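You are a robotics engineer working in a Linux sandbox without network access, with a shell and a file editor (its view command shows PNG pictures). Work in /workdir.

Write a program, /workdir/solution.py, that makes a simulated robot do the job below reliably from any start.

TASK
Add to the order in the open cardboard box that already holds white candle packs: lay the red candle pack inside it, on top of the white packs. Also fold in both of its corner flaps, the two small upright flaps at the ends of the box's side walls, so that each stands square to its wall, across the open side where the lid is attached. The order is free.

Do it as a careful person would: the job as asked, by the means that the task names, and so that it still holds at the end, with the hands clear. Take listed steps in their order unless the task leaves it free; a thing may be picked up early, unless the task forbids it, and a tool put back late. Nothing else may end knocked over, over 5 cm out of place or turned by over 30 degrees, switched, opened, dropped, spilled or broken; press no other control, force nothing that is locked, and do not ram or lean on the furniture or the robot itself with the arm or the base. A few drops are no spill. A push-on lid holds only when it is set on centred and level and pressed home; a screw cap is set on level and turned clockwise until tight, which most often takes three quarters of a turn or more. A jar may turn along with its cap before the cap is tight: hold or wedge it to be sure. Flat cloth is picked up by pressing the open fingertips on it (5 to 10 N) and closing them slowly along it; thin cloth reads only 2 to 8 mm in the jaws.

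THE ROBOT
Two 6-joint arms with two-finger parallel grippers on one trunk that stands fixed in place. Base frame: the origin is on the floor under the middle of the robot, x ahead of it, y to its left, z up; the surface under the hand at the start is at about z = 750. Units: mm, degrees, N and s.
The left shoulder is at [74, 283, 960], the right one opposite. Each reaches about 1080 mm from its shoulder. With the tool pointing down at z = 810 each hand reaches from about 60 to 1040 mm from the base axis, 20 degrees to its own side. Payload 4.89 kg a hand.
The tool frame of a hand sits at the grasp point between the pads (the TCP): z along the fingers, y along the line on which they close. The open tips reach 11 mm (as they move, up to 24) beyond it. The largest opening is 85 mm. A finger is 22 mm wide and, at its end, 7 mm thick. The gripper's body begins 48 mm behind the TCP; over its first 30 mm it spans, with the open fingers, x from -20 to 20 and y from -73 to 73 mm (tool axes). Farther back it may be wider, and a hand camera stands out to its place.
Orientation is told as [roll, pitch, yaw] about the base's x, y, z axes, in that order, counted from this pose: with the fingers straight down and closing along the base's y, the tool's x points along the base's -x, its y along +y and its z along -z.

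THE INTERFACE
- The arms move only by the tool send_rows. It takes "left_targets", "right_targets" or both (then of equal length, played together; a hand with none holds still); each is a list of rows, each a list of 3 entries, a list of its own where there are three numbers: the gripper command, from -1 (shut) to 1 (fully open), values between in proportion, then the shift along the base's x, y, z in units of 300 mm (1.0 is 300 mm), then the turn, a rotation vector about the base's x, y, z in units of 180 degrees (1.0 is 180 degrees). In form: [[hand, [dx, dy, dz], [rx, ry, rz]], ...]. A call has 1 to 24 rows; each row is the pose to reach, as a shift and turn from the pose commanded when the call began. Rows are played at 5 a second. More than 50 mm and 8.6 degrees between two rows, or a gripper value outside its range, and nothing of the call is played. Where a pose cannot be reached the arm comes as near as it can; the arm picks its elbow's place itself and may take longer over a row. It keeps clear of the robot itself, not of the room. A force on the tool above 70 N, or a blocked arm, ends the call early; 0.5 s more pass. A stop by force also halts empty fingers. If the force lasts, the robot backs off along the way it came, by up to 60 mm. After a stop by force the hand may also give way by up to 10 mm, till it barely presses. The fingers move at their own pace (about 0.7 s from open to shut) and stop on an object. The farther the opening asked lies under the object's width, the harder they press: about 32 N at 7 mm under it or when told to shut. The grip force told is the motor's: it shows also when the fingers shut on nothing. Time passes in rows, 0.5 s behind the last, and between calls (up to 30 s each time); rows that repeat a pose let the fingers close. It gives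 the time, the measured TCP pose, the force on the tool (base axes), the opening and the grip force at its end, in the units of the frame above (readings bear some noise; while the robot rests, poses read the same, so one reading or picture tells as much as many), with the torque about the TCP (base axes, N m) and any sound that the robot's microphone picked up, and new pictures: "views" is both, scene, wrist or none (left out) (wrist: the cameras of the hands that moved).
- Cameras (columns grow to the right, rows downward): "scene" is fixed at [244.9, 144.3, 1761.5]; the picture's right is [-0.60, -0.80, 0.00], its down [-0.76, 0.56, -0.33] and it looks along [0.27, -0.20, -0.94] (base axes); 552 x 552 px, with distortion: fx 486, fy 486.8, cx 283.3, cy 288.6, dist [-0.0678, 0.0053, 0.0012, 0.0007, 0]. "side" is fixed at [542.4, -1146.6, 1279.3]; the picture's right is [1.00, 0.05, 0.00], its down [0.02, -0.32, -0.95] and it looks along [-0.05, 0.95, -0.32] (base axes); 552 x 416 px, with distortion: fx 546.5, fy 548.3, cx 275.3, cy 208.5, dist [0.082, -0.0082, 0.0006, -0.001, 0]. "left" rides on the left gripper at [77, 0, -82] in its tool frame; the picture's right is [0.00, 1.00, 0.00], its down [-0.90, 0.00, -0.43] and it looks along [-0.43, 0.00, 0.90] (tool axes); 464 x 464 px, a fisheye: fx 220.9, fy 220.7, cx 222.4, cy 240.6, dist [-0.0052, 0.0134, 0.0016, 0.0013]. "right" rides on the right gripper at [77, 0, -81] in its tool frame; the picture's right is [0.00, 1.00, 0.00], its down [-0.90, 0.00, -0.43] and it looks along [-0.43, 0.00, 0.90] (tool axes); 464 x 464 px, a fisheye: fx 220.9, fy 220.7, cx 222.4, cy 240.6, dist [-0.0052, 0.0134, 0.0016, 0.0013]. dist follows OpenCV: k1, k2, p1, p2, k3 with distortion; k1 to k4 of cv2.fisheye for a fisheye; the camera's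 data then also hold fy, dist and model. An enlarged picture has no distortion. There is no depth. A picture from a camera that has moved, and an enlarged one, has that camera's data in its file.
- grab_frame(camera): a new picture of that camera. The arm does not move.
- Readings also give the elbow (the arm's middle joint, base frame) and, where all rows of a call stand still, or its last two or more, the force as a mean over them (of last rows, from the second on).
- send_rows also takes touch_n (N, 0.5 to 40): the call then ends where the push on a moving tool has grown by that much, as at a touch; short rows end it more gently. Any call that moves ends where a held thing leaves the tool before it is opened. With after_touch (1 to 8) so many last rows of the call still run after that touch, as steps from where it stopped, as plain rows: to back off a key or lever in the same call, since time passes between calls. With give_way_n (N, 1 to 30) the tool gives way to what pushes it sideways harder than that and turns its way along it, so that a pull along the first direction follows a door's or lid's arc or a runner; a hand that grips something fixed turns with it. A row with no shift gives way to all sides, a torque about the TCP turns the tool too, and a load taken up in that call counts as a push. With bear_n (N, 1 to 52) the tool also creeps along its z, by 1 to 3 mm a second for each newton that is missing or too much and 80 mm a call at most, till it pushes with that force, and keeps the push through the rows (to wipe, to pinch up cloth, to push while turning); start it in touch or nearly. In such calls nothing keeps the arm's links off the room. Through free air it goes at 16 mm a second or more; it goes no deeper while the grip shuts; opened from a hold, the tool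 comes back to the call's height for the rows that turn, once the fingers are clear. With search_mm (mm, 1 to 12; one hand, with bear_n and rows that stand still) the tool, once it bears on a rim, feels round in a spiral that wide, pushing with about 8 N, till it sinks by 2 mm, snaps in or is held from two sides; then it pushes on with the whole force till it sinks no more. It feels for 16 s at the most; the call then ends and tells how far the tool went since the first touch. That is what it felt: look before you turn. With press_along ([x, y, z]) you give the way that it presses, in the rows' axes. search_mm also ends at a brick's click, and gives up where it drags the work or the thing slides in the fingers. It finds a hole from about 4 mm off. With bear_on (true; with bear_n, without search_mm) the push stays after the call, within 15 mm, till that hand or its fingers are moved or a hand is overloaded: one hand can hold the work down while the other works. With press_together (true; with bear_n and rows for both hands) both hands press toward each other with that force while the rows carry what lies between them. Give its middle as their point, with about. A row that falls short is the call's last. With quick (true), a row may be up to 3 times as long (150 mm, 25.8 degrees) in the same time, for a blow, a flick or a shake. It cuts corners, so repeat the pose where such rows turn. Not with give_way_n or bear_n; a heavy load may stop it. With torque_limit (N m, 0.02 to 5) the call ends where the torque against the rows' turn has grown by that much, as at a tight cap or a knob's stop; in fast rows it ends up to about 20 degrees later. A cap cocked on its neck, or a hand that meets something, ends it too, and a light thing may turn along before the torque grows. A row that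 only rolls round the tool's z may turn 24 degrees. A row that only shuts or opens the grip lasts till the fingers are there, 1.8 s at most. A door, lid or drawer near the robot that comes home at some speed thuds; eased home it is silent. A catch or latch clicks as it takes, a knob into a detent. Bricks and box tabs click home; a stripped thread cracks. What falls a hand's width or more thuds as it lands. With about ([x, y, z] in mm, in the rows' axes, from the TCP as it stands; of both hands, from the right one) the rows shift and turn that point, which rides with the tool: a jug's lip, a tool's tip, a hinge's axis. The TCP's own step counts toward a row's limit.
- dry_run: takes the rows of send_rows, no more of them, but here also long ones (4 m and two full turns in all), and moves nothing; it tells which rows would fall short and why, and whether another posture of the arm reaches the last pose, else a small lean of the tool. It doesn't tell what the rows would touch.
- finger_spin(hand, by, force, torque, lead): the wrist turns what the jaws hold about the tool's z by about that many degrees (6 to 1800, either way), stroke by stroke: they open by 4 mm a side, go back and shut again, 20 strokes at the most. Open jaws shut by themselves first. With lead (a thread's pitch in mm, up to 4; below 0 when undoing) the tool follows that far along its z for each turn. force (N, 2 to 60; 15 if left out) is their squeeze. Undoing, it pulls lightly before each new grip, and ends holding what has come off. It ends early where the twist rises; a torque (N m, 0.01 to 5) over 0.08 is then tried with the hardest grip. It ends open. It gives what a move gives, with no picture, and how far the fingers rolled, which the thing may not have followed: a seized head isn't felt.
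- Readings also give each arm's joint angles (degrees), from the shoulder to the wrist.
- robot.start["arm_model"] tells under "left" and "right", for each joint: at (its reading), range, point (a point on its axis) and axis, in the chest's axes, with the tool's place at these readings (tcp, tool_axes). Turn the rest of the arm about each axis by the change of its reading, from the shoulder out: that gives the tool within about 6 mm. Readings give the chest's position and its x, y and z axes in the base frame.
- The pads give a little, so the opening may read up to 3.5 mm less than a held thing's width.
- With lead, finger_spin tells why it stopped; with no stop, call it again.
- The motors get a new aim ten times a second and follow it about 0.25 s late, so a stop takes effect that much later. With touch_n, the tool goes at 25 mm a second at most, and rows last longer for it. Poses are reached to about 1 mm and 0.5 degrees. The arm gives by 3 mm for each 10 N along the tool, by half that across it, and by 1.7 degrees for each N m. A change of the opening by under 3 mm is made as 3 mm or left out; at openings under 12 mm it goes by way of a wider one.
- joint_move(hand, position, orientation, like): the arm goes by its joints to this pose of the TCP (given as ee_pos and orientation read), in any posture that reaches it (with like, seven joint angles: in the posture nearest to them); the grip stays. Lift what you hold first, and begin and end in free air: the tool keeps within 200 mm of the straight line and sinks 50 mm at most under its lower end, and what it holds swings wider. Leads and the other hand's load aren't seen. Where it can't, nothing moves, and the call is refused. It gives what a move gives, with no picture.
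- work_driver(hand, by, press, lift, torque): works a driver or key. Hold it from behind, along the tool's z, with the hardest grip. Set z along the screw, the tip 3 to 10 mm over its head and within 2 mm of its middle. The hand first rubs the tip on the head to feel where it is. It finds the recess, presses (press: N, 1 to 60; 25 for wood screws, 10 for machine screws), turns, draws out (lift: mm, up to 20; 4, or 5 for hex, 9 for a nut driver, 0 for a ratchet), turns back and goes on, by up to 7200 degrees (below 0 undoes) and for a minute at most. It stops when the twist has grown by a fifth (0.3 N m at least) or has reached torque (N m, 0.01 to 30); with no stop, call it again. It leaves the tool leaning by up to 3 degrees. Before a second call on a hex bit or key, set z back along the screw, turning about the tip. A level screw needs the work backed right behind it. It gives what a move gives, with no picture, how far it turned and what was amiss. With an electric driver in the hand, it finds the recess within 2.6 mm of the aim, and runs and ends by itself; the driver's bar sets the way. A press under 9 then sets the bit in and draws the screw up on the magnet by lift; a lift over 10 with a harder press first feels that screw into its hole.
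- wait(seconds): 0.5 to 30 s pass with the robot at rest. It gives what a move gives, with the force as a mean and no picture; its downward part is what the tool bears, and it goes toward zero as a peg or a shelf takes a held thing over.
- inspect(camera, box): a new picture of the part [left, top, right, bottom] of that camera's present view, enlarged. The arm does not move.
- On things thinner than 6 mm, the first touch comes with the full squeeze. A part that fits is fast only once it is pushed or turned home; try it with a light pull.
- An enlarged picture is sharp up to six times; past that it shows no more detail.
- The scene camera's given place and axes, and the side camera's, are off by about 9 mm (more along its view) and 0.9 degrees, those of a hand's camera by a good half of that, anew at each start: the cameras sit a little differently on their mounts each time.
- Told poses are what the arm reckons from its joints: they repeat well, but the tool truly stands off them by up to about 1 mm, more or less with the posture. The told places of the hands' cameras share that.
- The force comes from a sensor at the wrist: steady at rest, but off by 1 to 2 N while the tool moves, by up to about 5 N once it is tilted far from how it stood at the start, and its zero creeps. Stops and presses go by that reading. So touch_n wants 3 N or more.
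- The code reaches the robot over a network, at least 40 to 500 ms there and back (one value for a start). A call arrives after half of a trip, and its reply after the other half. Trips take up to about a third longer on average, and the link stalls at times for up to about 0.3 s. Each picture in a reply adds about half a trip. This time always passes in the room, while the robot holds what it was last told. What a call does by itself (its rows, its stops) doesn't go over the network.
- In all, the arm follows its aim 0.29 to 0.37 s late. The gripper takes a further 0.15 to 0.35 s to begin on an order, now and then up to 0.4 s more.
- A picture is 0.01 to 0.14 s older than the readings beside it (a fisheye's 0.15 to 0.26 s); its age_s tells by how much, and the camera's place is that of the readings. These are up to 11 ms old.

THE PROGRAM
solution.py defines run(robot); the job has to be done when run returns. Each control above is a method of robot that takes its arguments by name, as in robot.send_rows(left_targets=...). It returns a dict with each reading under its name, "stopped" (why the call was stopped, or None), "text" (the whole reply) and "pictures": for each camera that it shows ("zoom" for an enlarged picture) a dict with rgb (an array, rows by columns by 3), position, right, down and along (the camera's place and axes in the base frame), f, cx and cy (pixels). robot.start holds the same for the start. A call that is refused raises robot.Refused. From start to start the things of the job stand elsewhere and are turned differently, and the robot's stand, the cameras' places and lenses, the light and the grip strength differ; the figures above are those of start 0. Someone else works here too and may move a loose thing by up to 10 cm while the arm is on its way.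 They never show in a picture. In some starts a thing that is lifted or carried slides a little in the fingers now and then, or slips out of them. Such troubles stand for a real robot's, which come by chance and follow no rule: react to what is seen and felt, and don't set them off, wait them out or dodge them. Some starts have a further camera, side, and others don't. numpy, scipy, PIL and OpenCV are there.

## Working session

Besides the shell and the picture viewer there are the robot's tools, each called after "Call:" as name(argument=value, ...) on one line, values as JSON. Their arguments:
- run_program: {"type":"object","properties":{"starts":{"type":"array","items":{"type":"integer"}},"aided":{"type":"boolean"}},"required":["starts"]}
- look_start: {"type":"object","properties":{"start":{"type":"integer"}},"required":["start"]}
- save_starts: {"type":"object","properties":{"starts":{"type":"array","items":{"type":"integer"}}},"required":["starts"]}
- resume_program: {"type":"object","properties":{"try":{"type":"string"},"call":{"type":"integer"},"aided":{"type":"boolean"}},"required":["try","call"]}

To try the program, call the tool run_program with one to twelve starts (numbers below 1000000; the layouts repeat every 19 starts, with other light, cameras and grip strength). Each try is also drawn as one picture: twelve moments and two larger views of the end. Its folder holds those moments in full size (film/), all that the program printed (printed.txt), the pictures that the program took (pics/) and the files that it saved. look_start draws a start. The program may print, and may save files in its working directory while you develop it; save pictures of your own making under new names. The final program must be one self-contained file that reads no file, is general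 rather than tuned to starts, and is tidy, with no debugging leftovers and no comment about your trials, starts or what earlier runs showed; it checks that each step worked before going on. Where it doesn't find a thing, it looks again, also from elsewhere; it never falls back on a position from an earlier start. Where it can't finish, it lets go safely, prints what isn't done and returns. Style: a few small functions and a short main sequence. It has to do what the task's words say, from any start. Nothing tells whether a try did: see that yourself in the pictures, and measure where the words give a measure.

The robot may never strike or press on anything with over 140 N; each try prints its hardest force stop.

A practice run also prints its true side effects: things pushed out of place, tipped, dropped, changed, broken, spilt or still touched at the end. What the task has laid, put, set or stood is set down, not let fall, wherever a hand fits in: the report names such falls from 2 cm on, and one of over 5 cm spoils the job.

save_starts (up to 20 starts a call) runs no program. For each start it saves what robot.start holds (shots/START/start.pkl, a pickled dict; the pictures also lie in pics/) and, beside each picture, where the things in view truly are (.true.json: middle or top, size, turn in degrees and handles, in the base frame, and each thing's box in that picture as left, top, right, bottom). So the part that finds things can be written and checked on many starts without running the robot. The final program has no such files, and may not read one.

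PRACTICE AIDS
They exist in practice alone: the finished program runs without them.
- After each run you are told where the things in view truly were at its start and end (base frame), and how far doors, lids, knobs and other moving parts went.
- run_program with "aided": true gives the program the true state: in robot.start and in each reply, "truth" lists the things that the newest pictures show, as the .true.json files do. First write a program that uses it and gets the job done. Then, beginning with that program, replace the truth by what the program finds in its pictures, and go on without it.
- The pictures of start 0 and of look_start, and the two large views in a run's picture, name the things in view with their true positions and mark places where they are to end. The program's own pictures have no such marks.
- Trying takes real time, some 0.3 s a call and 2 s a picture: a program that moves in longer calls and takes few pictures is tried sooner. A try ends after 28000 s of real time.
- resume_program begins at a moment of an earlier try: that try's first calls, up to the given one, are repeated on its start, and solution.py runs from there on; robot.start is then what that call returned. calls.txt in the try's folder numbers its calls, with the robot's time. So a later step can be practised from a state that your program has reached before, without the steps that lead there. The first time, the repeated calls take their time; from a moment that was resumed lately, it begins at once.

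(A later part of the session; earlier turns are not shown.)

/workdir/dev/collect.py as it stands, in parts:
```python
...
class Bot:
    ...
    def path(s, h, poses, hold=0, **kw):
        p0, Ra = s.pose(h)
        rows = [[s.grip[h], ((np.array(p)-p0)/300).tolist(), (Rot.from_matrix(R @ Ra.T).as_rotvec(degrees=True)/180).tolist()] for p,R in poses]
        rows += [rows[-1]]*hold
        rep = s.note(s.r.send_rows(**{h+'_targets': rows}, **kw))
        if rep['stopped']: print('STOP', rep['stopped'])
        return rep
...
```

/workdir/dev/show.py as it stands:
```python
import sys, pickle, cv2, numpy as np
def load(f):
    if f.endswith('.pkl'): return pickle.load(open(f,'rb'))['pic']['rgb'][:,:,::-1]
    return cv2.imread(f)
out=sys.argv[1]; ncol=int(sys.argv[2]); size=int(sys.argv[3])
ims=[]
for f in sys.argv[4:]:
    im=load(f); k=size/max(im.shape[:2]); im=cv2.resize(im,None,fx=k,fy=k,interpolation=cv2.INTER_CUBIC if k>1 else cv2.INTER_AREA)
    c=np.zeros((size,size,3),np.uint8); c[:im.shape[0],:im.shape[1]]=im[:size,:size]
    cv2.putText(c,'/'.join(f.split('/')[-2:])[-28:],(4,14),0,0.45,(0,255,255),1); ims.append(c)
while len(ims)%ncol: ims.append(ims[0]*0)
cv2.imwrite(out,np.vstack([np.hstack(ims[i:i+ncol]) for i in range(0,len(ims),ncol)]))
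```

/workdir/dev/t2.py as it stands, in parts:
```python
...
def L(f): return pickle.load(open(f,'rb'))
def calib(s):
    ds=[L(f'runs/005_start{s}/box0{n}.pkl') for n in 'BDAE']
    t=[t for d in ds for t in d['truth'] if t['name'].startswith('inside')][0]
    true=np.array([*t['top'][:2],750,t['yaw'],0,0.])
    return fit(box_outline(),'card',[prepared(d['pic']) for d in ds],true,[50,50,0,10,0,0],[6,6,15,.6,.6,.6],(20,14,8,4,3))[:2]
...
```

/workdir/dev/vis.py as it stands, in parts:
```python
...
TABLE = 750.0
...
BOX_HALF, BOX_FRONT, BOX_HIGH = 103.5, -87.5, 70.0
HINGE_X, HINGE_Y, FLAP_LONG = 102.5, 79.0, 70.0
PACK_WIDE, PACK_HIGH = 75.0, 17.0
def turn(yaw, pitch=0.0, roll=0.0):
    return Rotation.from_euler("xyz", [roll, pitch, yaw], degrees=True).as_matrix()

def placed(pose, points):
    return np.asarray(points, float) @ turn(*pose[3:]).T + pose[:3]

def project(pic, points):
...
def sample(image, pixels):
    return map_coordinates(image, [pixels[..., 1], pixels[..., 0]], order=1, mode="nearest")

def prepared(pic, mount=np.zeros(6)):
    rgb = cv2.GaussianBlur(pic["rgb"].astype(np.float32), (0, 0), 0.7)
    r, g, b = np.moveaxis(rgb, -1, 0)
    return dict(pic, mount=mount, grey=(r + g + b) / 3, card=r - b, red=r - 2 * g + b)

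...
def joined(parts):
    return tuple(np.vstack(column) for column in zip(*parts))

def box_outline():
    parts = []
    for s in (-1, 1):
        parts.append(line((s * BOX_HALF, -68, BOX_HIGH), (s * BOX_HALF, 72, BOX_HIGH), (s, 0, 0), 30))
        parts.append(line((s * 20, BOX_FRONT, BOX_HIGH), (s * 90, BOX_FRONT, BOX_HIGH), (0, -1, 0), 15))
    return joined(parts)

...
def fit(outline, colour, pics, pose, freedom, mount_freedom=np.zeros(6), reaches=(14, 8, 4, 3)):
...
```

```bash
cd /workdir; cat >> dev/vis.py <<'E'

CANDLE_AT, CANDLE_RADIUS, LABEL_HALF = (20.0, 18.8), 18.0, (27.3, 38.0)

def off_candles(x, y):
    return np.hypot(np.abs(x) - CANDLE_AT[0], np.abs(y) - CANDLE_AT[1]) - CANDLE_RADIUS

def off_label(x, y):
    return np.hypot(x, np.maximum(np.abs(y) - (LABEL_HALF[1] - LABEL_HALF[0]), 0)) - LABEL_HALF[0]

def pack_outline():
    a = np.radians(np.arange(2.5, 360, 5))
    ring = np.c_[np.cos(a), np.sin(a), 0 * a]
    parts = []
    for sx in (-1, 1):
        for sy in (-1, 1):
            rim = CANDLE_RADIUS * ring + [sx * CANDLE_AT[0], sy * CANDLE_AT[1], PACK_HIGH - 1]
            shown = off_label(*rim.T[:2]) > 3
            parts.append((rim[shown], ring[shown]))
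    label = LABEL_HALF[0] * ring + np.c_[0 * a, np.sign(ring[:, 1]) * (LABEL_HALF[1] - LABEL_HALF[0]), 0 * a + PACK_HIGH]
    shown = off_candles(*label.T[:2]) < -3
    return joined(parts + [(label[shown], -ring[shown])])

def pack_pattern(x, y):
    red = (off_candles(x, y) < -1) & (off_label(x, y) > 1)
    label = off_label(x, y) < -1
    around = (off_candles(x, y) > 3) & (off_candles(x, y) < 12)
    return red / red.sum() - label / label.sum() / 2 - around / around.sum() / 2

def box_pattern(x, y):
    def area(x0, x1, y0, y1):
        return (np.abs(x) >= x0) & (np.abs(x) <= x1) & (y >= y0) & (y <= y1)
    regions = [(area(0, 95, 95, 370) | area(0, 160, 165, 290), 0.6),
               (area(97, 108, -85, 80) | area(0, 105, -92, -80), 0.4),
               (area(25, 80, -65, 65), -0.5),
               (area(135, 170, -90, 135) | area(180, 205, 150, 310) | area(110, 170, 325, 380) | area(0, 110, -150, -125), -0.5)]
    return sum(weight * region / region.sum() for region, weight in regions)

def search(pic, colour, low, pattern, size, level, centre, half, cell, yaws):
    def grid(extent):
        n = int(extent / cell)
        return np.mgrid[-n:n + 1, -n:n + 1] * cell
    x, y = grid(half + size)
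    pixels = project(pic, np.stack([x + centre[0], y + centre[1], 0 * x + level], -1))
    share = np.clip((pic[colour] / (pic["grey"] + 20) - low) / 0.2, 0, 1)
    plan = sample(share, pixels)
    plan[((pixels < 0) | (pixels > np.array(share.shape[::-1]) - 1)).any(-1)] = 0
    u, v = grid(size)
    best = (-1.0, None)
    for yaw in yaws:
        c, s = np.cos(np.radians(yaw)), np.sin(np.radians(yaw))
        scores = cv2.matchTemplate(plan.astype(np.float32), pattern(c * u + s * v, c * v - s * u).astype(np.float32), cv2.TM_CCORR)
        i, j = np.unravel_index(scores.argmax(), scores.shape)
        if scores[i, j] > best[0]:
            k = len(u) // 2
            best = (scores[i, j], np.array([centre[0] + x[i + k, 0], centre[1] + y[0, j + k], TABLE, yaw, 0, 0]))
    return best
E
cat > dev/t3.py <<'E'
import sys,pickle,json,glob,time; sys.path.insert(0,'dev')
from vis import *
np.set_printoptions(precision=0,suppress=True,linewidth=200)
wrap=lambda a,m=360:(a+m/2)%m-m/2
for s in range(59):
    d=pickle.load(open(f'shots/{s}/start.pkl','rb'))
    T=json.load(open(f'shots/{s}/pics/000_scene.true.json'))['things']
    red=T[0]; box=T[1]
    p=prepared(d['pictures']['scene']); t0=time.time()
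    sb,b=search(p,'card',.25,box_pattern,430,765,(650,0),550,5.,range(-180,180,4))
    sp,q=search(p,'red',.1,pack_pattern,60,767,(650,0),550,2.5,range(0,180,10))
    print(s,len(d['pictures']),f'box {sb:.2f}',b[:2]-box['top'][:2],wrap(b[3]-box['yaw']),f'   pack {sp:.2f}',q[:2]-red['centre'][:2],wrap(q[3]-red['yaw'],180),red['foot_top_z'][0],f'{time.time()-t0:.1f}')
E
python3 dev/t3.py
```

```text
0 4 box 0.95 [ 6. -7.] 0.0    pack 0.93 [ 4. -4.] 1.0 750.0 0.2
1 4 box 0.97 [-5. 24.] 0.0    pack 0.96 [-2. 18.] 3.0 750.0 0.2
2 4 box 0.97 [26. -2.] 2.0    pack 0.90 [18. -3.] 3.0 750.0 0.2
3 4 box 0.96 [-9.  3.] 0.0    pack 0.94 [-9.  6.] 3.0 750.0 0.2
4 4 box 0.88 [-1.  2.] 3.0    pack 0.83 [-2. -0.] -2.0 750.0 0.2
5 4 box 0.81 [ 21. -12.] 0.0    pack 0.84 [ 18. -18.] 5.0 750.0 0.2
6 4 box 0.89 [-9. -7.] 0.0    pack 0.88 [-12. -12.] -1.0 750.0 0.2
7 4 box 0.76 [-12.   5.] 0.0    pack 0.90 [-17.   4.] -3.0 750.0 0.2
8 4 box 0.89 [11. 13.] 0.0    pack 0.79 [2. 8.] 1.0 750.0 0.2
9 4 box 0.78 [  3. -11.] 1.0    pack 0.92 [  0. -11.] -3.0 750.0 0.2
10 4 box 0.88 [-7.  1.] 1.0    pack 0.92 [-8. -4.] 4.0 750.0 0.2
11 4 box 0.73 [ 11. -22.] 0.0    pack 0.95 [ 12. -20.] 6.0 750.0 0.2
12 4 box 0.95 [ 16. -18.] 2.0    pack 0.92 [ -4. -10.] 0.0 750.0 0.2
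13 4 box 0.78 [-4.  4.] -1.0    pack 0.89 [-2.  4.] -4.0 750.0 0.2
14 4 box 0.90 [ -4. -12.] 0.0    pack 0.93 [ -4. -12.] -1.0 750.0 0.2
15 4 box 0.97 [-8. -1.] -1.0    pack 0.91 [-6.  2.] -5.0 750.0 0.2
16 4 box 0.97 [11. -7.] 0.0    pack 0.85 [4. 0.] -2.0 750.0 0.2
17 4 box 0.93 [16. 13.] 0.0    pack 0.75 [14. 23.] -2.0 750.0 0.2
18 4 box 0.92 [ 9. -5.] 1.0    pack 0.93 [ 6. -8.] 2.0 750.0 0.2
19 4 box 0.58 [ 181. -302.] -136.0    pack 0.90 [11.  2.] 1.0 750.0 0.2
20 4 box 0.96 [-10.   9.] 0.0    pack 0.97 [-8. -4.] 3.0 750.0 0.2
21 4 box 0.97 [-9. -7.] -2.0    pack 0.96 [-2. -0.] 3.0 750.0 0.2
22 4 box 0.60 [  -9. -172.] -180.0    pack 0.92 [-6.  1.] 3.0 750.0 0.2
23 4 box 0.85 [4. 2.] 3.0    pack 0.46 [ 6. -6.] -2.0 750.0 0.2
24 4 box 0.93 [31. 18.] 0.0    pack 0.91 [18. 10.] 5.0 750.0 0.2
25 4 box 0.88 [31.  8.] 4.0    pack 0.92 [21.  0.] -1.0 750.0 0.2
26 4 box 0.71 [-7. 10.] 0.0    pack 0.88 [-12.  22.] -3.0 750.0 0.2
27 4 box 0.73 [ 11. -27.] 4.0    pack 0.77 [  2. -30.] 1.0 750.0 0.2
28 4 box 0.77 [-12.  -6.] 1.0    pack 0.90 [-20.  -8.] -3.0 750.0 0.2
29 4 box 0.96 [18. -9.] 1.0    pack 0.91 [15. -6.] 4.0 750.0 0.2
30 4 box 0.92 [ 1. -2.] 0.0    pack 0.93 [ 0. -8.] 6.0 750.0 0.2
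31 4 box 0.95 [ 26. -13.] -2.0    pack 0.91 [16. -4.] 0.0 750.0 0.2
32 4 box 0.92 [ -9. -11.] -1.0    pack 0.89 [  0. -10.] -4.0 750.0 0.2
33 4 box 0.90 [  6. -12.] 0.0    pack 0.93 [ 6. -9.] -1.0 750.0 0.2
34 4 box 0.88 [ 2. -1.] -1.0    pack 0.86 [1. 9.] 5.0 750.0 0.2
35 4 box 0.93 [16. 13.] 0.0    pack 0.90 [10. 15.] -2.0 750.0 0.2
36 4 box 0.85 [-4. -2.] 0.0    pack 0.90 [-14.  -7.] -2.0 750.0 0.2
37 4 box 0.97 [19. 10.] 1.0    pack 0.90 [13. 10.] 2.0 750.0 0.2
38 4 box 0.77 [41. -2.] 0.0    pack 0.84 [28. -1.] 1.0 750.0 0.2
39 4 box 0.84 [-5.  9.] 0.0    pack 0.62 [-2.  0.] 3.0 750.0 0.2
40 4 box 0.93 [11. -2.] 2.0    pack 0.96 [6. 2.] 3.0 750.0 0.2
41 4 box 0.61 [ 1. 13.] 0.0    pack 0.89 [ 4. 16.] 3.0 750.0 0.2
42 4 box 0.82 [19. -3.] 3.0    pack 0.57 [11. -3.] -2.0 750.0 0.2
43 4 box 0.81 [-9. 13.] 0.0    pack 0.84 [-6. 17.] 5.0 750.0 0.2
44 4 box 0.92 [ 6. -2.] 0.0    pack 0.90 [-2. -4.] -1.0 750.0 0.2
45 4 box 0.92 [-7.  0.] 0.0    pack 0.91 [-4. -6.] -3.0 750.0 0.2
46 4 box 0.69 [-4. 23.] 4.0    pack 0.93 [-8. 22.] 1.0 750.0 0.2
47 4 box 0.91 [-17.   9.] 1.0    pack 0.96 [-22.   4.] -3.0 750.0 0.2
48 4 box 0.94 [ 28. -14.] 1.0    pack 0.91 [ 18. -12.] 4.0 750.0 0.2
49 4 box 0.93 [ 16. -17.] 0.0    pack 0.88 [ 10. -13.] -4.0 750.0 0.2
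50 4 box 0.91 [ 6. -8.] 2.0    pack 0.97 [ 6. -7.] 0.0 750.0 0.2
51 4 box 0.93 [1. 9.] -1.0    pack 0.96 [3. 4.] -4.0 750.0 0.2
52 4 box 0.88 [21.  8.] 4.0    pack 0.92 [24.  6.] -1.0 750.0 0.2
53 4 box 0.94 [-8.  9.] -1.0    pack 0.90 [-9.  2.] 5.0 750.0 0.2
54 4 box 0.87 [  1. -12.] 0.0    pack 0.87 [-10. -15.] -2.0 750.0 0.2
55 4 box 0.69 [21. 13.] 0.0    pack 0.94 [12. 18.] -2.0 750.0 0.2
56 4 box 0.85 [  4. -10.] 1.0    pack 0.84 [ 3. -6.] 2.0 750.0 0.2
57 4 box 0.92 [11. 13.] 0.0    pack 0.91 [ 4. 12.] 1.0 750.0 0.2
58 4 box 0.81 [ 0. 19.] 0.0    pack 0.93 [-8. 16.] 3.0 750.0 0.2
```

```bash
cd /workdir; python3 dev/show.py dev/v.png 4 440 shots/19/pics/000_scene.png shots/22/pics/000_scene.png shots/23/pics/000_scene.png shots/41/pics/000_scene.png; python3 - <<'E'
import pickle,numpy as np
for s in range(0,59,4):
    d=pickle.load(open(f'shots/{s}/start.pkl','rb')); p=d['pictures']
    print(s,p['scene']['position'],p['scene']['f'],p['left']['f'],p['left']['model'],p['left']['rgb'].shape,np.round(p['left']['position']-d['left_ee_pos'],1),p['left']['along'],d['left_ee_pos'],d['right_ee_pos'])
E
```

```text
0 [ 244.9  144.3 1761.5] 486.0 220.9 fisheye (464, 464, 3) [-76.8  -0.8  81.1] [ 4.303e-01  4.000e-04 -9.027e-01] [456.4, 325.2, 1081.7] [545.1, -132.1, 1016.2]
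4 [ 273.5   93.4 1813.2] 459.8 220.9 fisheye (464, 464, 3) [-76.8  -1.   81.1] [ 4.312e-01  8.000e-04 -9.023e-01] [477.8, 371.4, 1064.1] [612.3, -156.0, 1092.4]
8 [ 448.9   59.  1817.6] 442.3 220.9 fisheye (464, 464, 3) [-76.7  -0.6  81. ] [ 4.307e-01 -9.000e-04 -9.024e-01] [527.9, 338.0, 1063.4] [551.4, -100.3, 1041.1]
12 [ 495.9  329.1 1787.8] 502.0 220.9 fisheye (464, 464, 3) [-76.8  -0.7  80.9] [ 4.302e-01 -3.000e-04 -9.027e-01] [488.4, 344.3, 1068.1] [559.7, -32.5, 1021.7]
16 [ 461.6  238.6 1840.7] 485.4 220.9 fisheye (464, 464, 3) [-76.4  -0.9  81.4] [ 4.307e-01 -7.000e-04 -9.025e-01] [577.9, 412.1, 999.2] [538.7, -155.9, 1099.8]
20 [ 816.7 -155.5 1787.9] 603.1 220.9 fisheye (464, 464, 3) [-76.6  -1.   81.2] [ 4.311e-01 -4.000e-04 -9.023e-01] [481.2, 429.5, 1020.9] [610.2, -81.9, 1046.3]
24 [ 261.   -77.4 1751.9] 509.9 220.9 fisheye (464, 464, 3) [-76.7  -0.8  80.9] [ 0.4308  0.001  -0.9024] [536.0, 282.4, 1013.2] [547.7, -119.1, 1080.0]
28 [ 423.5  142.8 1780.5] 450.7 220.9 fisheye (464, 464, 3) [-76.4  -1.   81.3] [ 4.314e-01  4.000e-04 -9.022e-01] [638.5, 378.8, 1068.6] [603.0, -95.8, 1006.6]
32 [ 917.1  153.3 1674.4] 573.9 220.9 fisheye (464, 464, 3) [-76.4  -0.5  81.3] [ 0.4306 -0.0012 -0.9025] [507.9, 384.1, 1081.5] [615.8, -117.1, 1025.8]
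36 [ 303.6  -17.9 1814.1] 493.7 220.9 fisheye (464, 464, 3) [-76.4  -0.2  81.4] [ 0.4297 -0.0014 -0.903 ] [484.8, 350.7, 1068.5] [625.8, -208.1, 1002.1]
40 [ 609.3  133.1 1696.7] 606.3 220.9 fisheye (464, 464, 3) [-76.6  -0.8  81.1] [ 4.311e-01 -7.000e-04 -9.023e-01] [568.2, 272.0, 1019.2] [550.6, -103.5, 1010.1]
44 [ 285.    44.2 1835. ] 484.9 220.9 fisheye (464, 464, 3) [-76.8  -0.7  81.1] [ 0.4285 -0.0013 -0.9036] [704.6, 391.2, 1040.6] [527.1, -189.2, 1042.5]
48 [ 261.6   85.5 1714.2] 603.0 220.9 fisheye (464, 464, 3) [-76.8  -0.8  81.2] [ 4.313e-01 -2.000e-04 -9.022e-01] [477.1, 436.6, 997.5] [548.5, -116.4, 1033.9]
52 [ 445.   239.8 1823.2] 471.9 220.9 fisheye (464, 464, 3) [-76.4  -0.7  81.3] [ 0.4305 -0.0015 -0.9026] [686.2, 423.0, 1078.9] [549.8, -107.4, 1039.2]
56 [ 236.5  238.2 1799.5] 439.6 220.9 fisheye (464, 464, 3) [-76.6  -0.6  81.1] [ 4.292e-01 -6.000e-04 -9.032e-01] [492.4, 400.0, 1099.7] [621.5, -111.9, 1059.2]
```

View /workdir/dev/v.png

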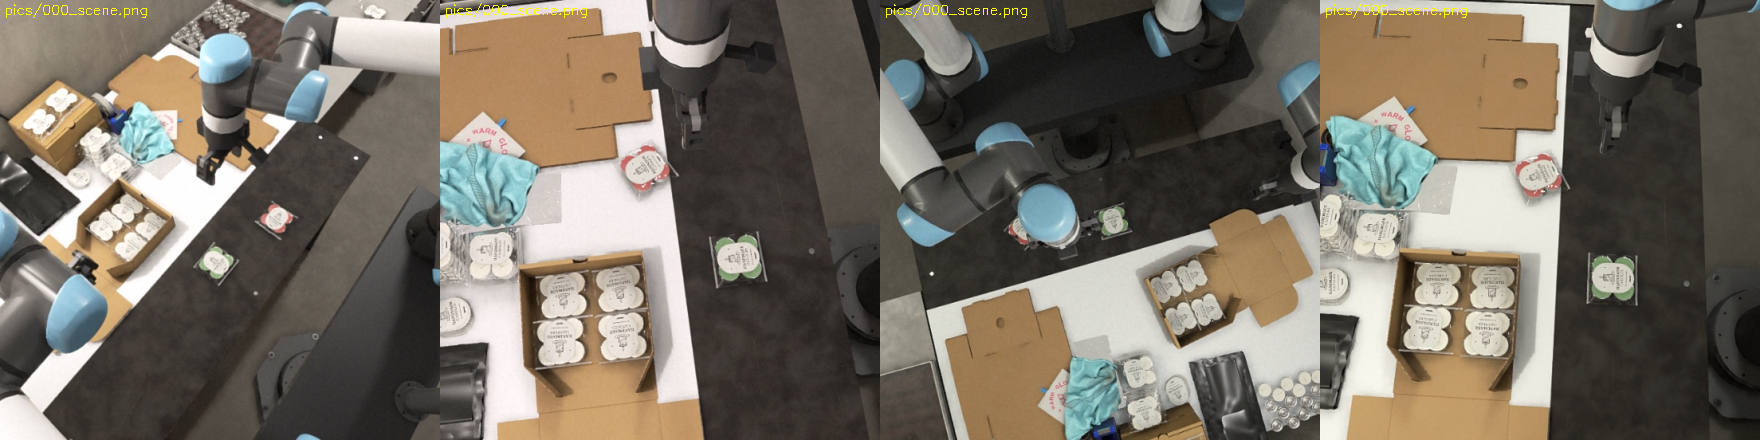

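```bash
cd /workdir; python3 - <<'E'
s=open('dev/vis.py').read()
s=s[:s.index('def pack_pattern')]
s+='''def pack_pattern(x, y):
    candles, label = off_candles(x, y), off_label(x, y)
    return [((candles < -1) & (label > 1), True), (label < -1, False), ((candles > 3) & (candles < 12), False)]

def box_pattern(x, y):
    def area(x0, x1, y0, y1):
        return (np.abs(x) >= x0) & (np.abs(x) <= x1) & (y >= y0) & (y <= y1)
    return [(area(0, 95, 90, 200), True), (area(95, 105, -80, 75), True), (area(0, 100, -88, -78), True),
            (area(30, 80, -60, 65), False), (area(150, 175, -90, 100) | area(0, 110, -160, -135), False)]

def search(pic, colour, low, pattern, size, level, centre, half, cell, yaws):
    def grid(extent):
        n = int(extent / cell)
        return np.mgrid[-n:n + 1, -n:n + 1] * cell
    x, y = grid(half + size)
    pixels = project(pic, np.stack([x + centre[0], y + centre[1], 0 * x + level], -1))
    share = np.clip((pic[colour] / (pic["grey"] + 20) - low) / 0.2, 0, 1)
    plan = sample(share, pixels).astype(np.float32)
    plan[((pixels < 0) | (pixels > np.array(share.shape[::-1]) - 1)).any(-1)] = 0.3
    u, v = grid(size)
    best = (-1.0, None)
    for yaw in yaws:
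        c, s = np.cos(np.radians(yaw)), np.sin(np.radians(yaw))
        scores = np.prod([cv2.matchTemplate(plan if coloured else 1 - plan, np.float32(part / part.sum()), cv2.TM_CCORR)
                          for part, coloured in pattern(c * u + s * v, c * v - s * u)], axis=0)
        i, j = np.unravel_index(scores.argmax(), scores.shape)
        if scores[i, j] > best[0]:
            k = len(u) // 2
            best = (scores[i, j], np.array([centre[0] + x[i + k, 0], centre[1] + y[0, j + k], TABLE, yaw, 0, 0]))
    return best
'''
open('dev/vis.py','w').write(s)
E
cat > dev/t3.py <<'E'
import sys,pickle,json,glob,time; sys.path.insert(0,'dev')
from vis import *
np.set_printoptions(precision=0,suppress=True,linewidth=200)
wrap=lambda a,m=360:(a+m/2)%m-m/2
out=[]
for s in range(59):
    d=pickle.load(open(f'shots/{s}/start.pkl','rb'))
    T=json.load(open(f'shots/{s}/pics/000_scene.true.json'))['things']
    red=T[0]; box=T[1]
    p=prepared(d['pictures']['scene']); t0=time.time()
    sb,b=search(p,'card',.25,box_pattern,230,765,(650,0),550,5.,range(-180,180,4))
    sp,q=search(p,'red',.1,pack_pattern,60,767,(650,0),550,2.5,range(0,180,10))
    # best false matches, true thing blanked
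    p2=dict(p); 
    for key,c,r in (('card',box['top'],70),('red',red['centre'],45)):
        u=project(p,np.array(c,float)); im=p[key].copy(); cv2.circle(im,(int(u[0]),int(u[1])),r,0,-1); p2[key]=im
    fb,_=search(p2,'card',.25,box_pattern,230,765,(650,0),550,5.,range(-180,180,8))
    fp,_=search(p2,'red',.1,pack_pattern,60,767,(650,0),550,2.5,range(0,180,20))
    out.append([s,sb,fb,np.linalg.norm(b[:2]-box['top'][:2]),abs(wrap(b[3]-box['yaw'])),sp,fp,np.linalg.norm(q[:2]-red['centre'][:2]),abs(wrap(q[3]-red['yaw'],180))])
o=np.array(out); np.set_printoptions(precision=2)
print(o.min(0),o.max(0),sep='\n'); print(o[np.argsort(o[:,1])[:5]]); print(o[np.argsort(o[:,5])[:5]])
E
python3 dev/t3.py
```

```text
[0.   0.24 0.07 2.24 0.   0.46 0.16 1.58 0.  ]
[58.    0.97  0.47 41.59  4.    0.96  0.37 30.1   6.  ]
[[42.    0.24  0.15 24.19  3.    0.57  0.37 11.4   2.  ]
 [ 5.    0.32  0.11 27.02  0.    0.83  0.28 25.81  5.  ]
 [11.    0.38  0.22 22.8   0.    0.94  0.17 24.01  6.  ]
 [13.    0.38  0.07  4.12  1.    0.88  0.26  2.83  4.  ]
 [43.    0.4   0.15 15.81  0.    0.83  0.35 18.2   5.  ]]
[[23.    0.51  0.1   4.47  3.    0.46  0.36  8.14  2.  ]
 [42.    0.24  0.15 24.19  3.    0.57  0.37 11.4   2.  ]
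 [39.    0.47  0.16  6.4   0.    0.62  0.36  2.55  3.  ]
 [27.    0.92  0.2  32.56  4.    0.74  0.33 30.1   1.  ]
 [17.    0.82  0.15 20.62  0.    0.75  0.32 26.93  2.  ]]
```

```bash
cd /workdir; d=runs/005_start; python3 dev/show.py dev/v.png 4 464 ${d}1/box1C.pkl ${d}1/box84C.pkl ${d}1/box90A.pkl ${d}1/held2.pkl ${d}12/box1C.pkl ${d}12/box84C.pkl ${d}14/box90C.pkl ${d}14/held2.pkl
```

```text
(no output)
```

View /workdir/dev/v.png

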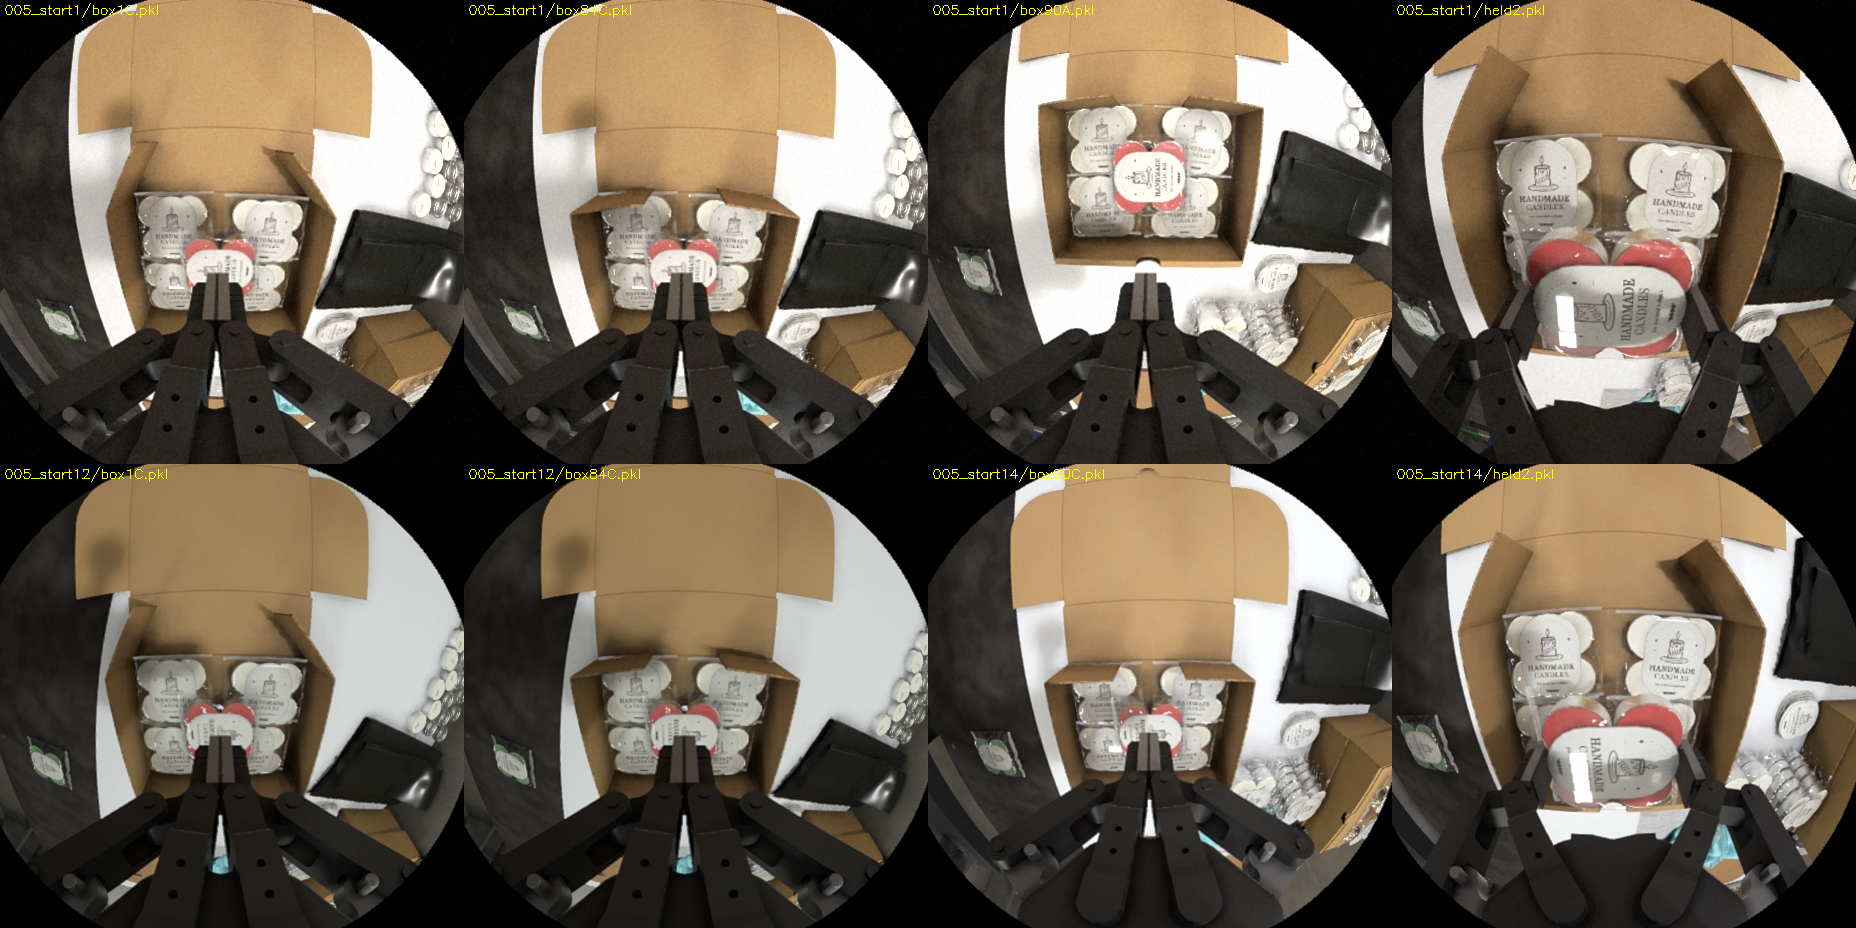

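```bash
cd /workdir; python3 - <<'E'
s=open('dev/vis.py').read()
s=s.replace("(area(95, 105, -80, 75), True), (area(0, 100, -88, -78), True),","(area(95, 105, -80, 75) | area(0, 100, -88, -78), True),")
s+='''
def on_flap(side, angle, out, off, height):
    a = np.radians(angle)
    x = side * (HINGE_X - out * np.sin(a) + off * np.cos(a))
    y = HINGE_Y + out * np.cos(a) + off * np.sin(a)
    return np.stack(np.broadcast_arrays(x, y, height), -1)

def flap_scores(pics, box, side):
    angles = np.arange(-10, 100, 0.25)[:, None]
    out = np.linspace(14, FLAP_LONG - 3, 24)
    score = 0
    for pic in pics:
        eye = (pic["position"] - box[:3]) @ turn(box[3])
        hinge = on_flap(side, angles, 0, 0, 0)
        far = -np.sign(np.sum((eye - hinge) * (on_flap(side, angles, 0, 1, 0) - hinge), -1))
        near, beyond = (project(pic, placed(box, on_flap(side, angles, out, far * off, BOX_HIGH))) for off in (0.0, 2.0))
        step = np.hypot(*(sample(pic[c], near) - sample(pic[c], beyond) for c in ("grey", "card")))
        score = score + np.sqrt(step).mean(1) / len(pics)
    return angles[:,0], score
'''
open('dev/vis.py','w').write(s)
E
cat > dev/t4.py <<'E'
import sys,pickle; sys.path.insert(0,'dev')
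from vis import *
from t2 import calib,L
np.set_printoptions(precision=2,suppress=True,linewidth=200)
for s in (1,2,12,14):
    box,mount=calib(s)
    for names in (['box0A'],['box0A','box1C'],['box84A','box84C'],['box90A','box90C'],['box90C']):
        ds=[L(f'runs/005_start{s}/{n}.pkl') for n in names]
        pics=[prepared(d['pic'],mount) for d in ds]
        sb,b=search(pics[0],'card',.25,box_pattern,230,765,box[:2]+[40,30],150,4.,range(-180,180,3))
        pose,_,q,m=fit(box_outline(),'card',pics,b,[30,30,0,10,0,0])
        o=[]
        for side,nm in ((-1,'left'),(1,'right')):
            true=[t['now'] for t in ds[0]['truth'] if t['name']==f'open box {nm} corner flap'][0]
            a,sc=flap_scores(pics,pose,side); k=sc.argmax()
            o.append(f'{a[k]:.1f}/{true} sc {sc[k]:.1f} 2nd {sc[abs(a-a[k])>6].max():.1f}')
        print(s,names,f'{sb:.2f}',(b-box)[[0,1,3]],(pose-box)[[0,1,3]],f'q {q:.2f}',o)
    p=prepared(L(f'runs/005_start{s}/held2.pkl')['pic'],mount)
    sb,b=search(p,'card',.25,box_pattern,230,765,box[:2]+[40,30],150,4.,range(-180,180,3))
    pose,_,q,m=fit(box_outline(),'card',[p],b,[30,30,0,10,0,0])
    print('  held',f'{sb:.2f}',(b-box)[[0,1,3]],(pose-box)[[0,1,3]],f'q {q:.2f}')
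    for n,lev in (('pack0',767),('pack2',767),('held1',853),('held2',853),('put',786),('box90A',786)):
        d=L(f'runs/005_start{s}/{n}.pkl'); p=prepared(d['pic'],mount); t=d['truth'][0]
        sp,b=search(p,'red',.1,pack_pattern,60,lev,d['read']['left_ee_pos'][:2],200,2.,range(0,180,6)); b[2]=lev-17
        pose,_,q,m=fit(pack_outline(),'red',[p],b,[20,20,20,20,5,5],reaches=(8,5,3))
        print('  ',n,f'{sp:.2f}',pose[:3]+[0,0,8.4]-t['centre'],f"{(pose[3]-t['yaw']+90)%180-90:.1f}",pose[4:],f'q {q:.2f}')
E
python3 dev/t4.py
```

```text
1 ['box0A'] 0.88 [-4.   -6.   -3.44] [-0.01  0.11 -0.03] q 1.00 ['31.0/30.0 sc 7.5 2nd 4.6', '44.8/42.0 sc 7.8 2nd 3.8']
1 ['box0A', 'box1C'] 0.88 [-4.   -6.   -3.44] [ 0.04  0.12 -0.01] q 0.83 ['30.5/30.0 sc 7.4 2nd 3.4', '44.5/42.0 sc 7.9 2nd 3.5']
1 ['box84A', 'box84C'] 0.84 [-4.   -6.   -3.44] [ 0.13 -0.09  0.08] q 0.83 ['84.2/84.0 sc 5.1 2nd 3.5', '83.8/83.0 sc 6.2 2nd 3.8']
1 ['box90A', 'box90C'] 0.83 [-4.   -6.   -3.44] [0.2  0.34 0.01] q 0.83 ['92.0/89.4 sc 5.2 2nd 3.2', '89.2/89.2 sc 6.1 2nd 3.6']
1 ['box90C'] 0.75 [-4.   -6.   -0.44] [-1.45 26.26  0.18] q 0.69 ['99.8/89.4 sc 3.5 2nd 3.0', '98.5/89.2 sc 3.4 2nd 2.3']
  held 0.33 [-4.   18.   -0.44] [ 0.97 -1.29 -0.35] q 0.66
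   pack0 0.96 [-0.15 -0.66  0.41] 0.2 [0.1  0.69] q 0.98
   pack2 0.97 [0.39 0.26 0.52] -0.2 [-0.28  0.58] q 1.00
   held1 0.99 [ 0.65 -0.51 -0.04] -0.2 [-0.22  0.36] q 1.00
   held2 0.78 [ 0.72 -0.3  -0.14] 0.3 [-0.08 -0.46] q 0.95
   put 0.98 [1.17 0.57 0.78] -0.3 [-0.65  0.65] q 0.99
   box90A 0.97 [ 0.51 -0.02  0.36] 0.6 [-1.75  1.7 ] q 0.99
2 ['box0A'] 0.93 [-4.   -6.   -2.29] [ 0.08  0.14 -0.03] q 1.00 ['31.0/30.0 sc 6.9 2nd 5.5', '44.8/42.0 sc 7.2 2nd 2.9']
2 ['box0A', 'box1C'] 0.93 [-4.   -6.   -2.29] [0.43 0.13 0.07] q 0.83 ['31.0/30.0 sc 7.0 2nd 5.4', '45.0/42.0 sc 7.1 2nd 2.9']
2 ['box84A', 'box84C'] 0.94 [-4.   -6.   -2.29] [ 0.63 -0.56  0.14] q 0.83 ['1.2/83.9 sc 5.7 2nd 5.4', '84.8/84.7 sc 5.8 2nd 2.9']
2 ['box90A', 'box90C'] 0.95 [ -4.   -10.    -2.29] [0.34 0.12 0.07] q 0.83 ['2.0/90.2 sc 5.7 2nd 5.3', '93.0/90.4 sc 5.7 2nd 2.9']
2 ['box90C'] 0.80 [-4.   -6.   -2.29] [-0.6  27.95  0.17] q 0.66 ['3.8/90.2 sc 6.6 2nd 2.5', '99.8/90.4 sc 2.9 2nd 1.9']
  held 0.50 [ -4.   -22.    -5.29] [ 0.25 -0.5  -0.02] q 0.83
   pack0 0.96 [ 1.24  0.53 -0.81] 0.5 [-0.53  0.22] q 0.98
   pack2 0.94 [ 0.93 -0.15  0.34] 0.5 [-0.45  0.35] q 0.99
   held1 0.22 [188.8   11.81  87.52] -62.7 [ 9.36 -2.13] q 0.13
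   held2 0.17 [ 35.  336.3  86.4] -71.0 [0. 0.] q 0.00
   put 0.18 [10.02 24.49 14.52] -6.4 [-3.02  1.42] q 0.23
   box90A 0.61 [-0.43 -2.19 -4.13] -0.8 [-0.61  1.43] q 0.99
12 ['box0A'] 0.75 [  0.   -10.    -2.81] [-0.11  0.48 -0.07] q 1.00 ['15.8/30.0 sc 6.9 2nd 6.8', '44.8/42.0 sc 7.0 2nd 3.0']
12 ['box0A', 'box1C'] 0.75 [  0.   -10.    -2.81] [-0.29  0.44 -0.12] q 0.78 ['30.5/30.0 sc 6.5 2nd 4.4', '44.8/42.0 sc 7.1 2nd 3.3']
12 ['box84A', 'box84C'] 0.72 [ -4.   -10.    -2.81] [-0.09  0.37 -0.01] q 0.83 ['12.0/84.6 sc 4.7 2nd 4.4', '84.8/84.3 sc 5.3 2nd 3.4']
12 ['box90A', 'box90C'] 0.72 [ -4.   -10.    -2.81] [ 0.3   0.1  -0.02] q 0.83 ['90.2/90.4 sc 4.9 2nd 4.1', '89.2/89.6 sc 5.2 2nd 3.3']
12 ['box90C'] 0.70 [ 0.   -6.    0.19] [-8.74 26.73  0.17] q 0.68 ['22.5/90.4 sc 6.2 2nd 3.2', '99.2/89.6 sc 3.4 2nd 1.8']
  held 0.30 [-16.    54.     0.19] [-12.78  40.64   0.01] q 0.47
   pack0 0.92 [-0.31 -0.09 -1.13] 0.3 [-0.85 -1.11] q 0.99
   pack2 0.96 [ 0.1  -0.02  0.24] 0.3 [-0.11  0.05] q 1.00
   held1 0.93 [ 0.34 -0.65 -0.57] 0.5 [-0.17  0.09] q 1.00
   held2 0.94 [ 0.26  0.34 -0.37] 0.3 [-0.39  0.04] q 0.99
   put 0.95 [0.39 0.49 0.14] 0.3 [-0.75 -0.06] q 1.00
   box90A 0.94 [ 0.47  0.72 -0.02] 0.4 [-1.23 -1.61] q 1.00
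14 ['box0A'] 0.88 [-4.   -6.   -3.09] [-0.05 -0.09 -0.03] q 1.00 ['30.8/30.0 sc 8.0 2nd 5.9', '44.2/42.0 sc 7.5 2nd 5.6']
14 ['box0A', 'box1C'] 0.88 [-4.   -6.   -3.09] [-0.22 -0.11 -0.01] q 0.82 ['30.5/30.0 sc 7.3 2nd 4.3', '44.2/42.0 sc 7.3 2nd 3.9']
14 ['box84A', 'box84C'] 0.84 [-4.   -6.   -0.09] [-0.05 -0.46  0.01] q 0.83 ['83.5/84.0 sc 5.5 2nd 3.6', '83.5/84.1 sc 5.7 2nd 3.6']
14 ['box90A', 'box90C'] 0.85 [ -4.   -10.    -0.09] [0.09 0.06 0.  ] q 0.83 ['92.2/89.9 sc 5.2 2nd 3.8', '89.5/89.4 sc 5.8 2nd 4.0']
14 ['box90C'] 0.70 [-4.   -6.   -0.09] [ 0.23 -1.63  0.05] q 0.60 ['87.8/89.9 sc 7.0 2nd 4.9', '87.5/89.4 sc 7.8 2nd 5.1']
  held 0.42 [-4.   18.   -3.09] [-0.06 -1.34 -0.09] q 0.83
   pack0 0.96 [-0.12 -0.6  -0.35] 0.7 [ 0.5  -0.08] q 1.00
   pack2 0.98 [ 0.39 -0.83 -0.37] 0.8 [0.58 0.27] q 1.00
   held1 0.96 [ 0.23 -0.15  0.08] 0.6 [-0.03  0.34] q 1.00
   held2 0.73 [ 0.25 -0.52 -0.23] 0.1 [-0.01  0.14] q 0.94
   put 0.96 [-0.57  0.05  0.04] 0.6 [-0.81  0.35] q 0.99
   box90A 0.97 [-0.51 -0.05 -0.07] 0.9 [-1.53  0.1 ] q 0.99
```

```bash
cd /workdir; cat > dev/t5.py <<'E'
import sys,pickle; sys.path.insert(0,'dev')
from vis import *
from t2 import calib,L
rows=[]
for s,names in ((14,['box0A','box1C']),(14,['box90A','box90C']),(12,['box0E','box84C'])):
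    box,mount=calib(s); row=[]
    for n in names:
        d=L(f'runs/005_start{s}/{n}.pkl'); p=prepared(d['pic'],mount)
        X,Y=np.meshgrid(np.arange(-112,112,.25),np.arange(150,50,-.25)); uv=project(p,placed(box,np.stack([X,Y,X*0+70],-1))).astype(np.float32)
        im=cv2.remap(p['rgb'][:,:,::-1],uv[...,0],uv[...,1],cv2.INTER_CUBIC)
        for side,nm in ((-1,'left'),(1,'right')):
            true=[t['now'] for t in d['truth'] if t['name']==f'open box {nm} corner flap'][0]
            for off in (-1,1):
                for q in on_flap(side,true,np.arange(0,71,10.),off,70): cv2.circle(im,(int(round((q[0]+112)*4)),int(round((150-q[1])*4))),1,(255,0,0),-1)
        row.append(im)
    rows.append(np.hstack(row))
cv2.imwrite('dev/v.png',np.vstack(rows))
E
python3 dev/t5.py
```

```text
(no output)
```

View /workdir/dev/v.png

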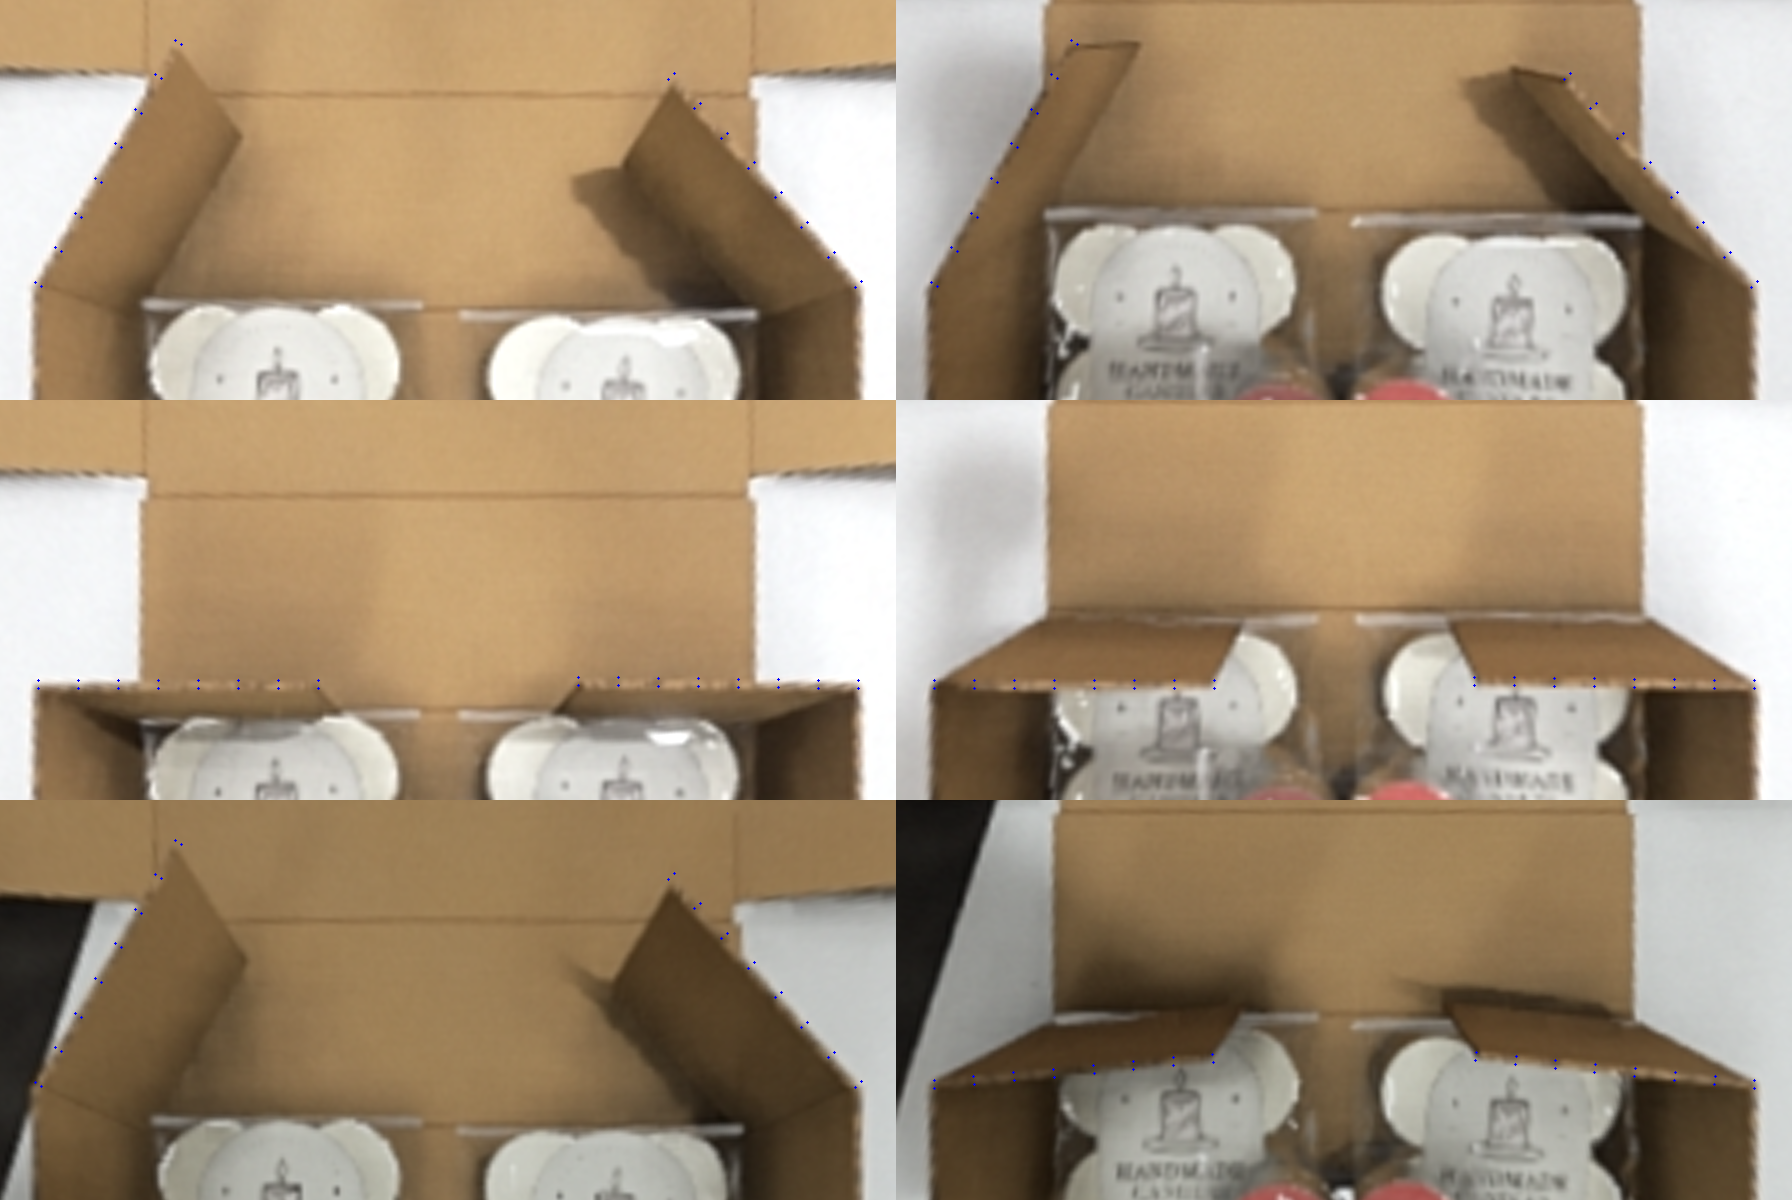

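```bash
cd /workdir; cat > solution.py <<'E'
def run(robot):
    for d in ([0.5,-0.5,-0.5],[1.5,-1.8,-0.9],[0.3,-2.0,-0.9]):
        r=robot.dry_run(left_targets=[[1,d,[0,0,-0.4]]])
        print({k:v for k,v in r.items() if k!='pictures'})
    r=robot.wait(seconds=0.5); print(list(r))
E
```

```text
(no output)
```

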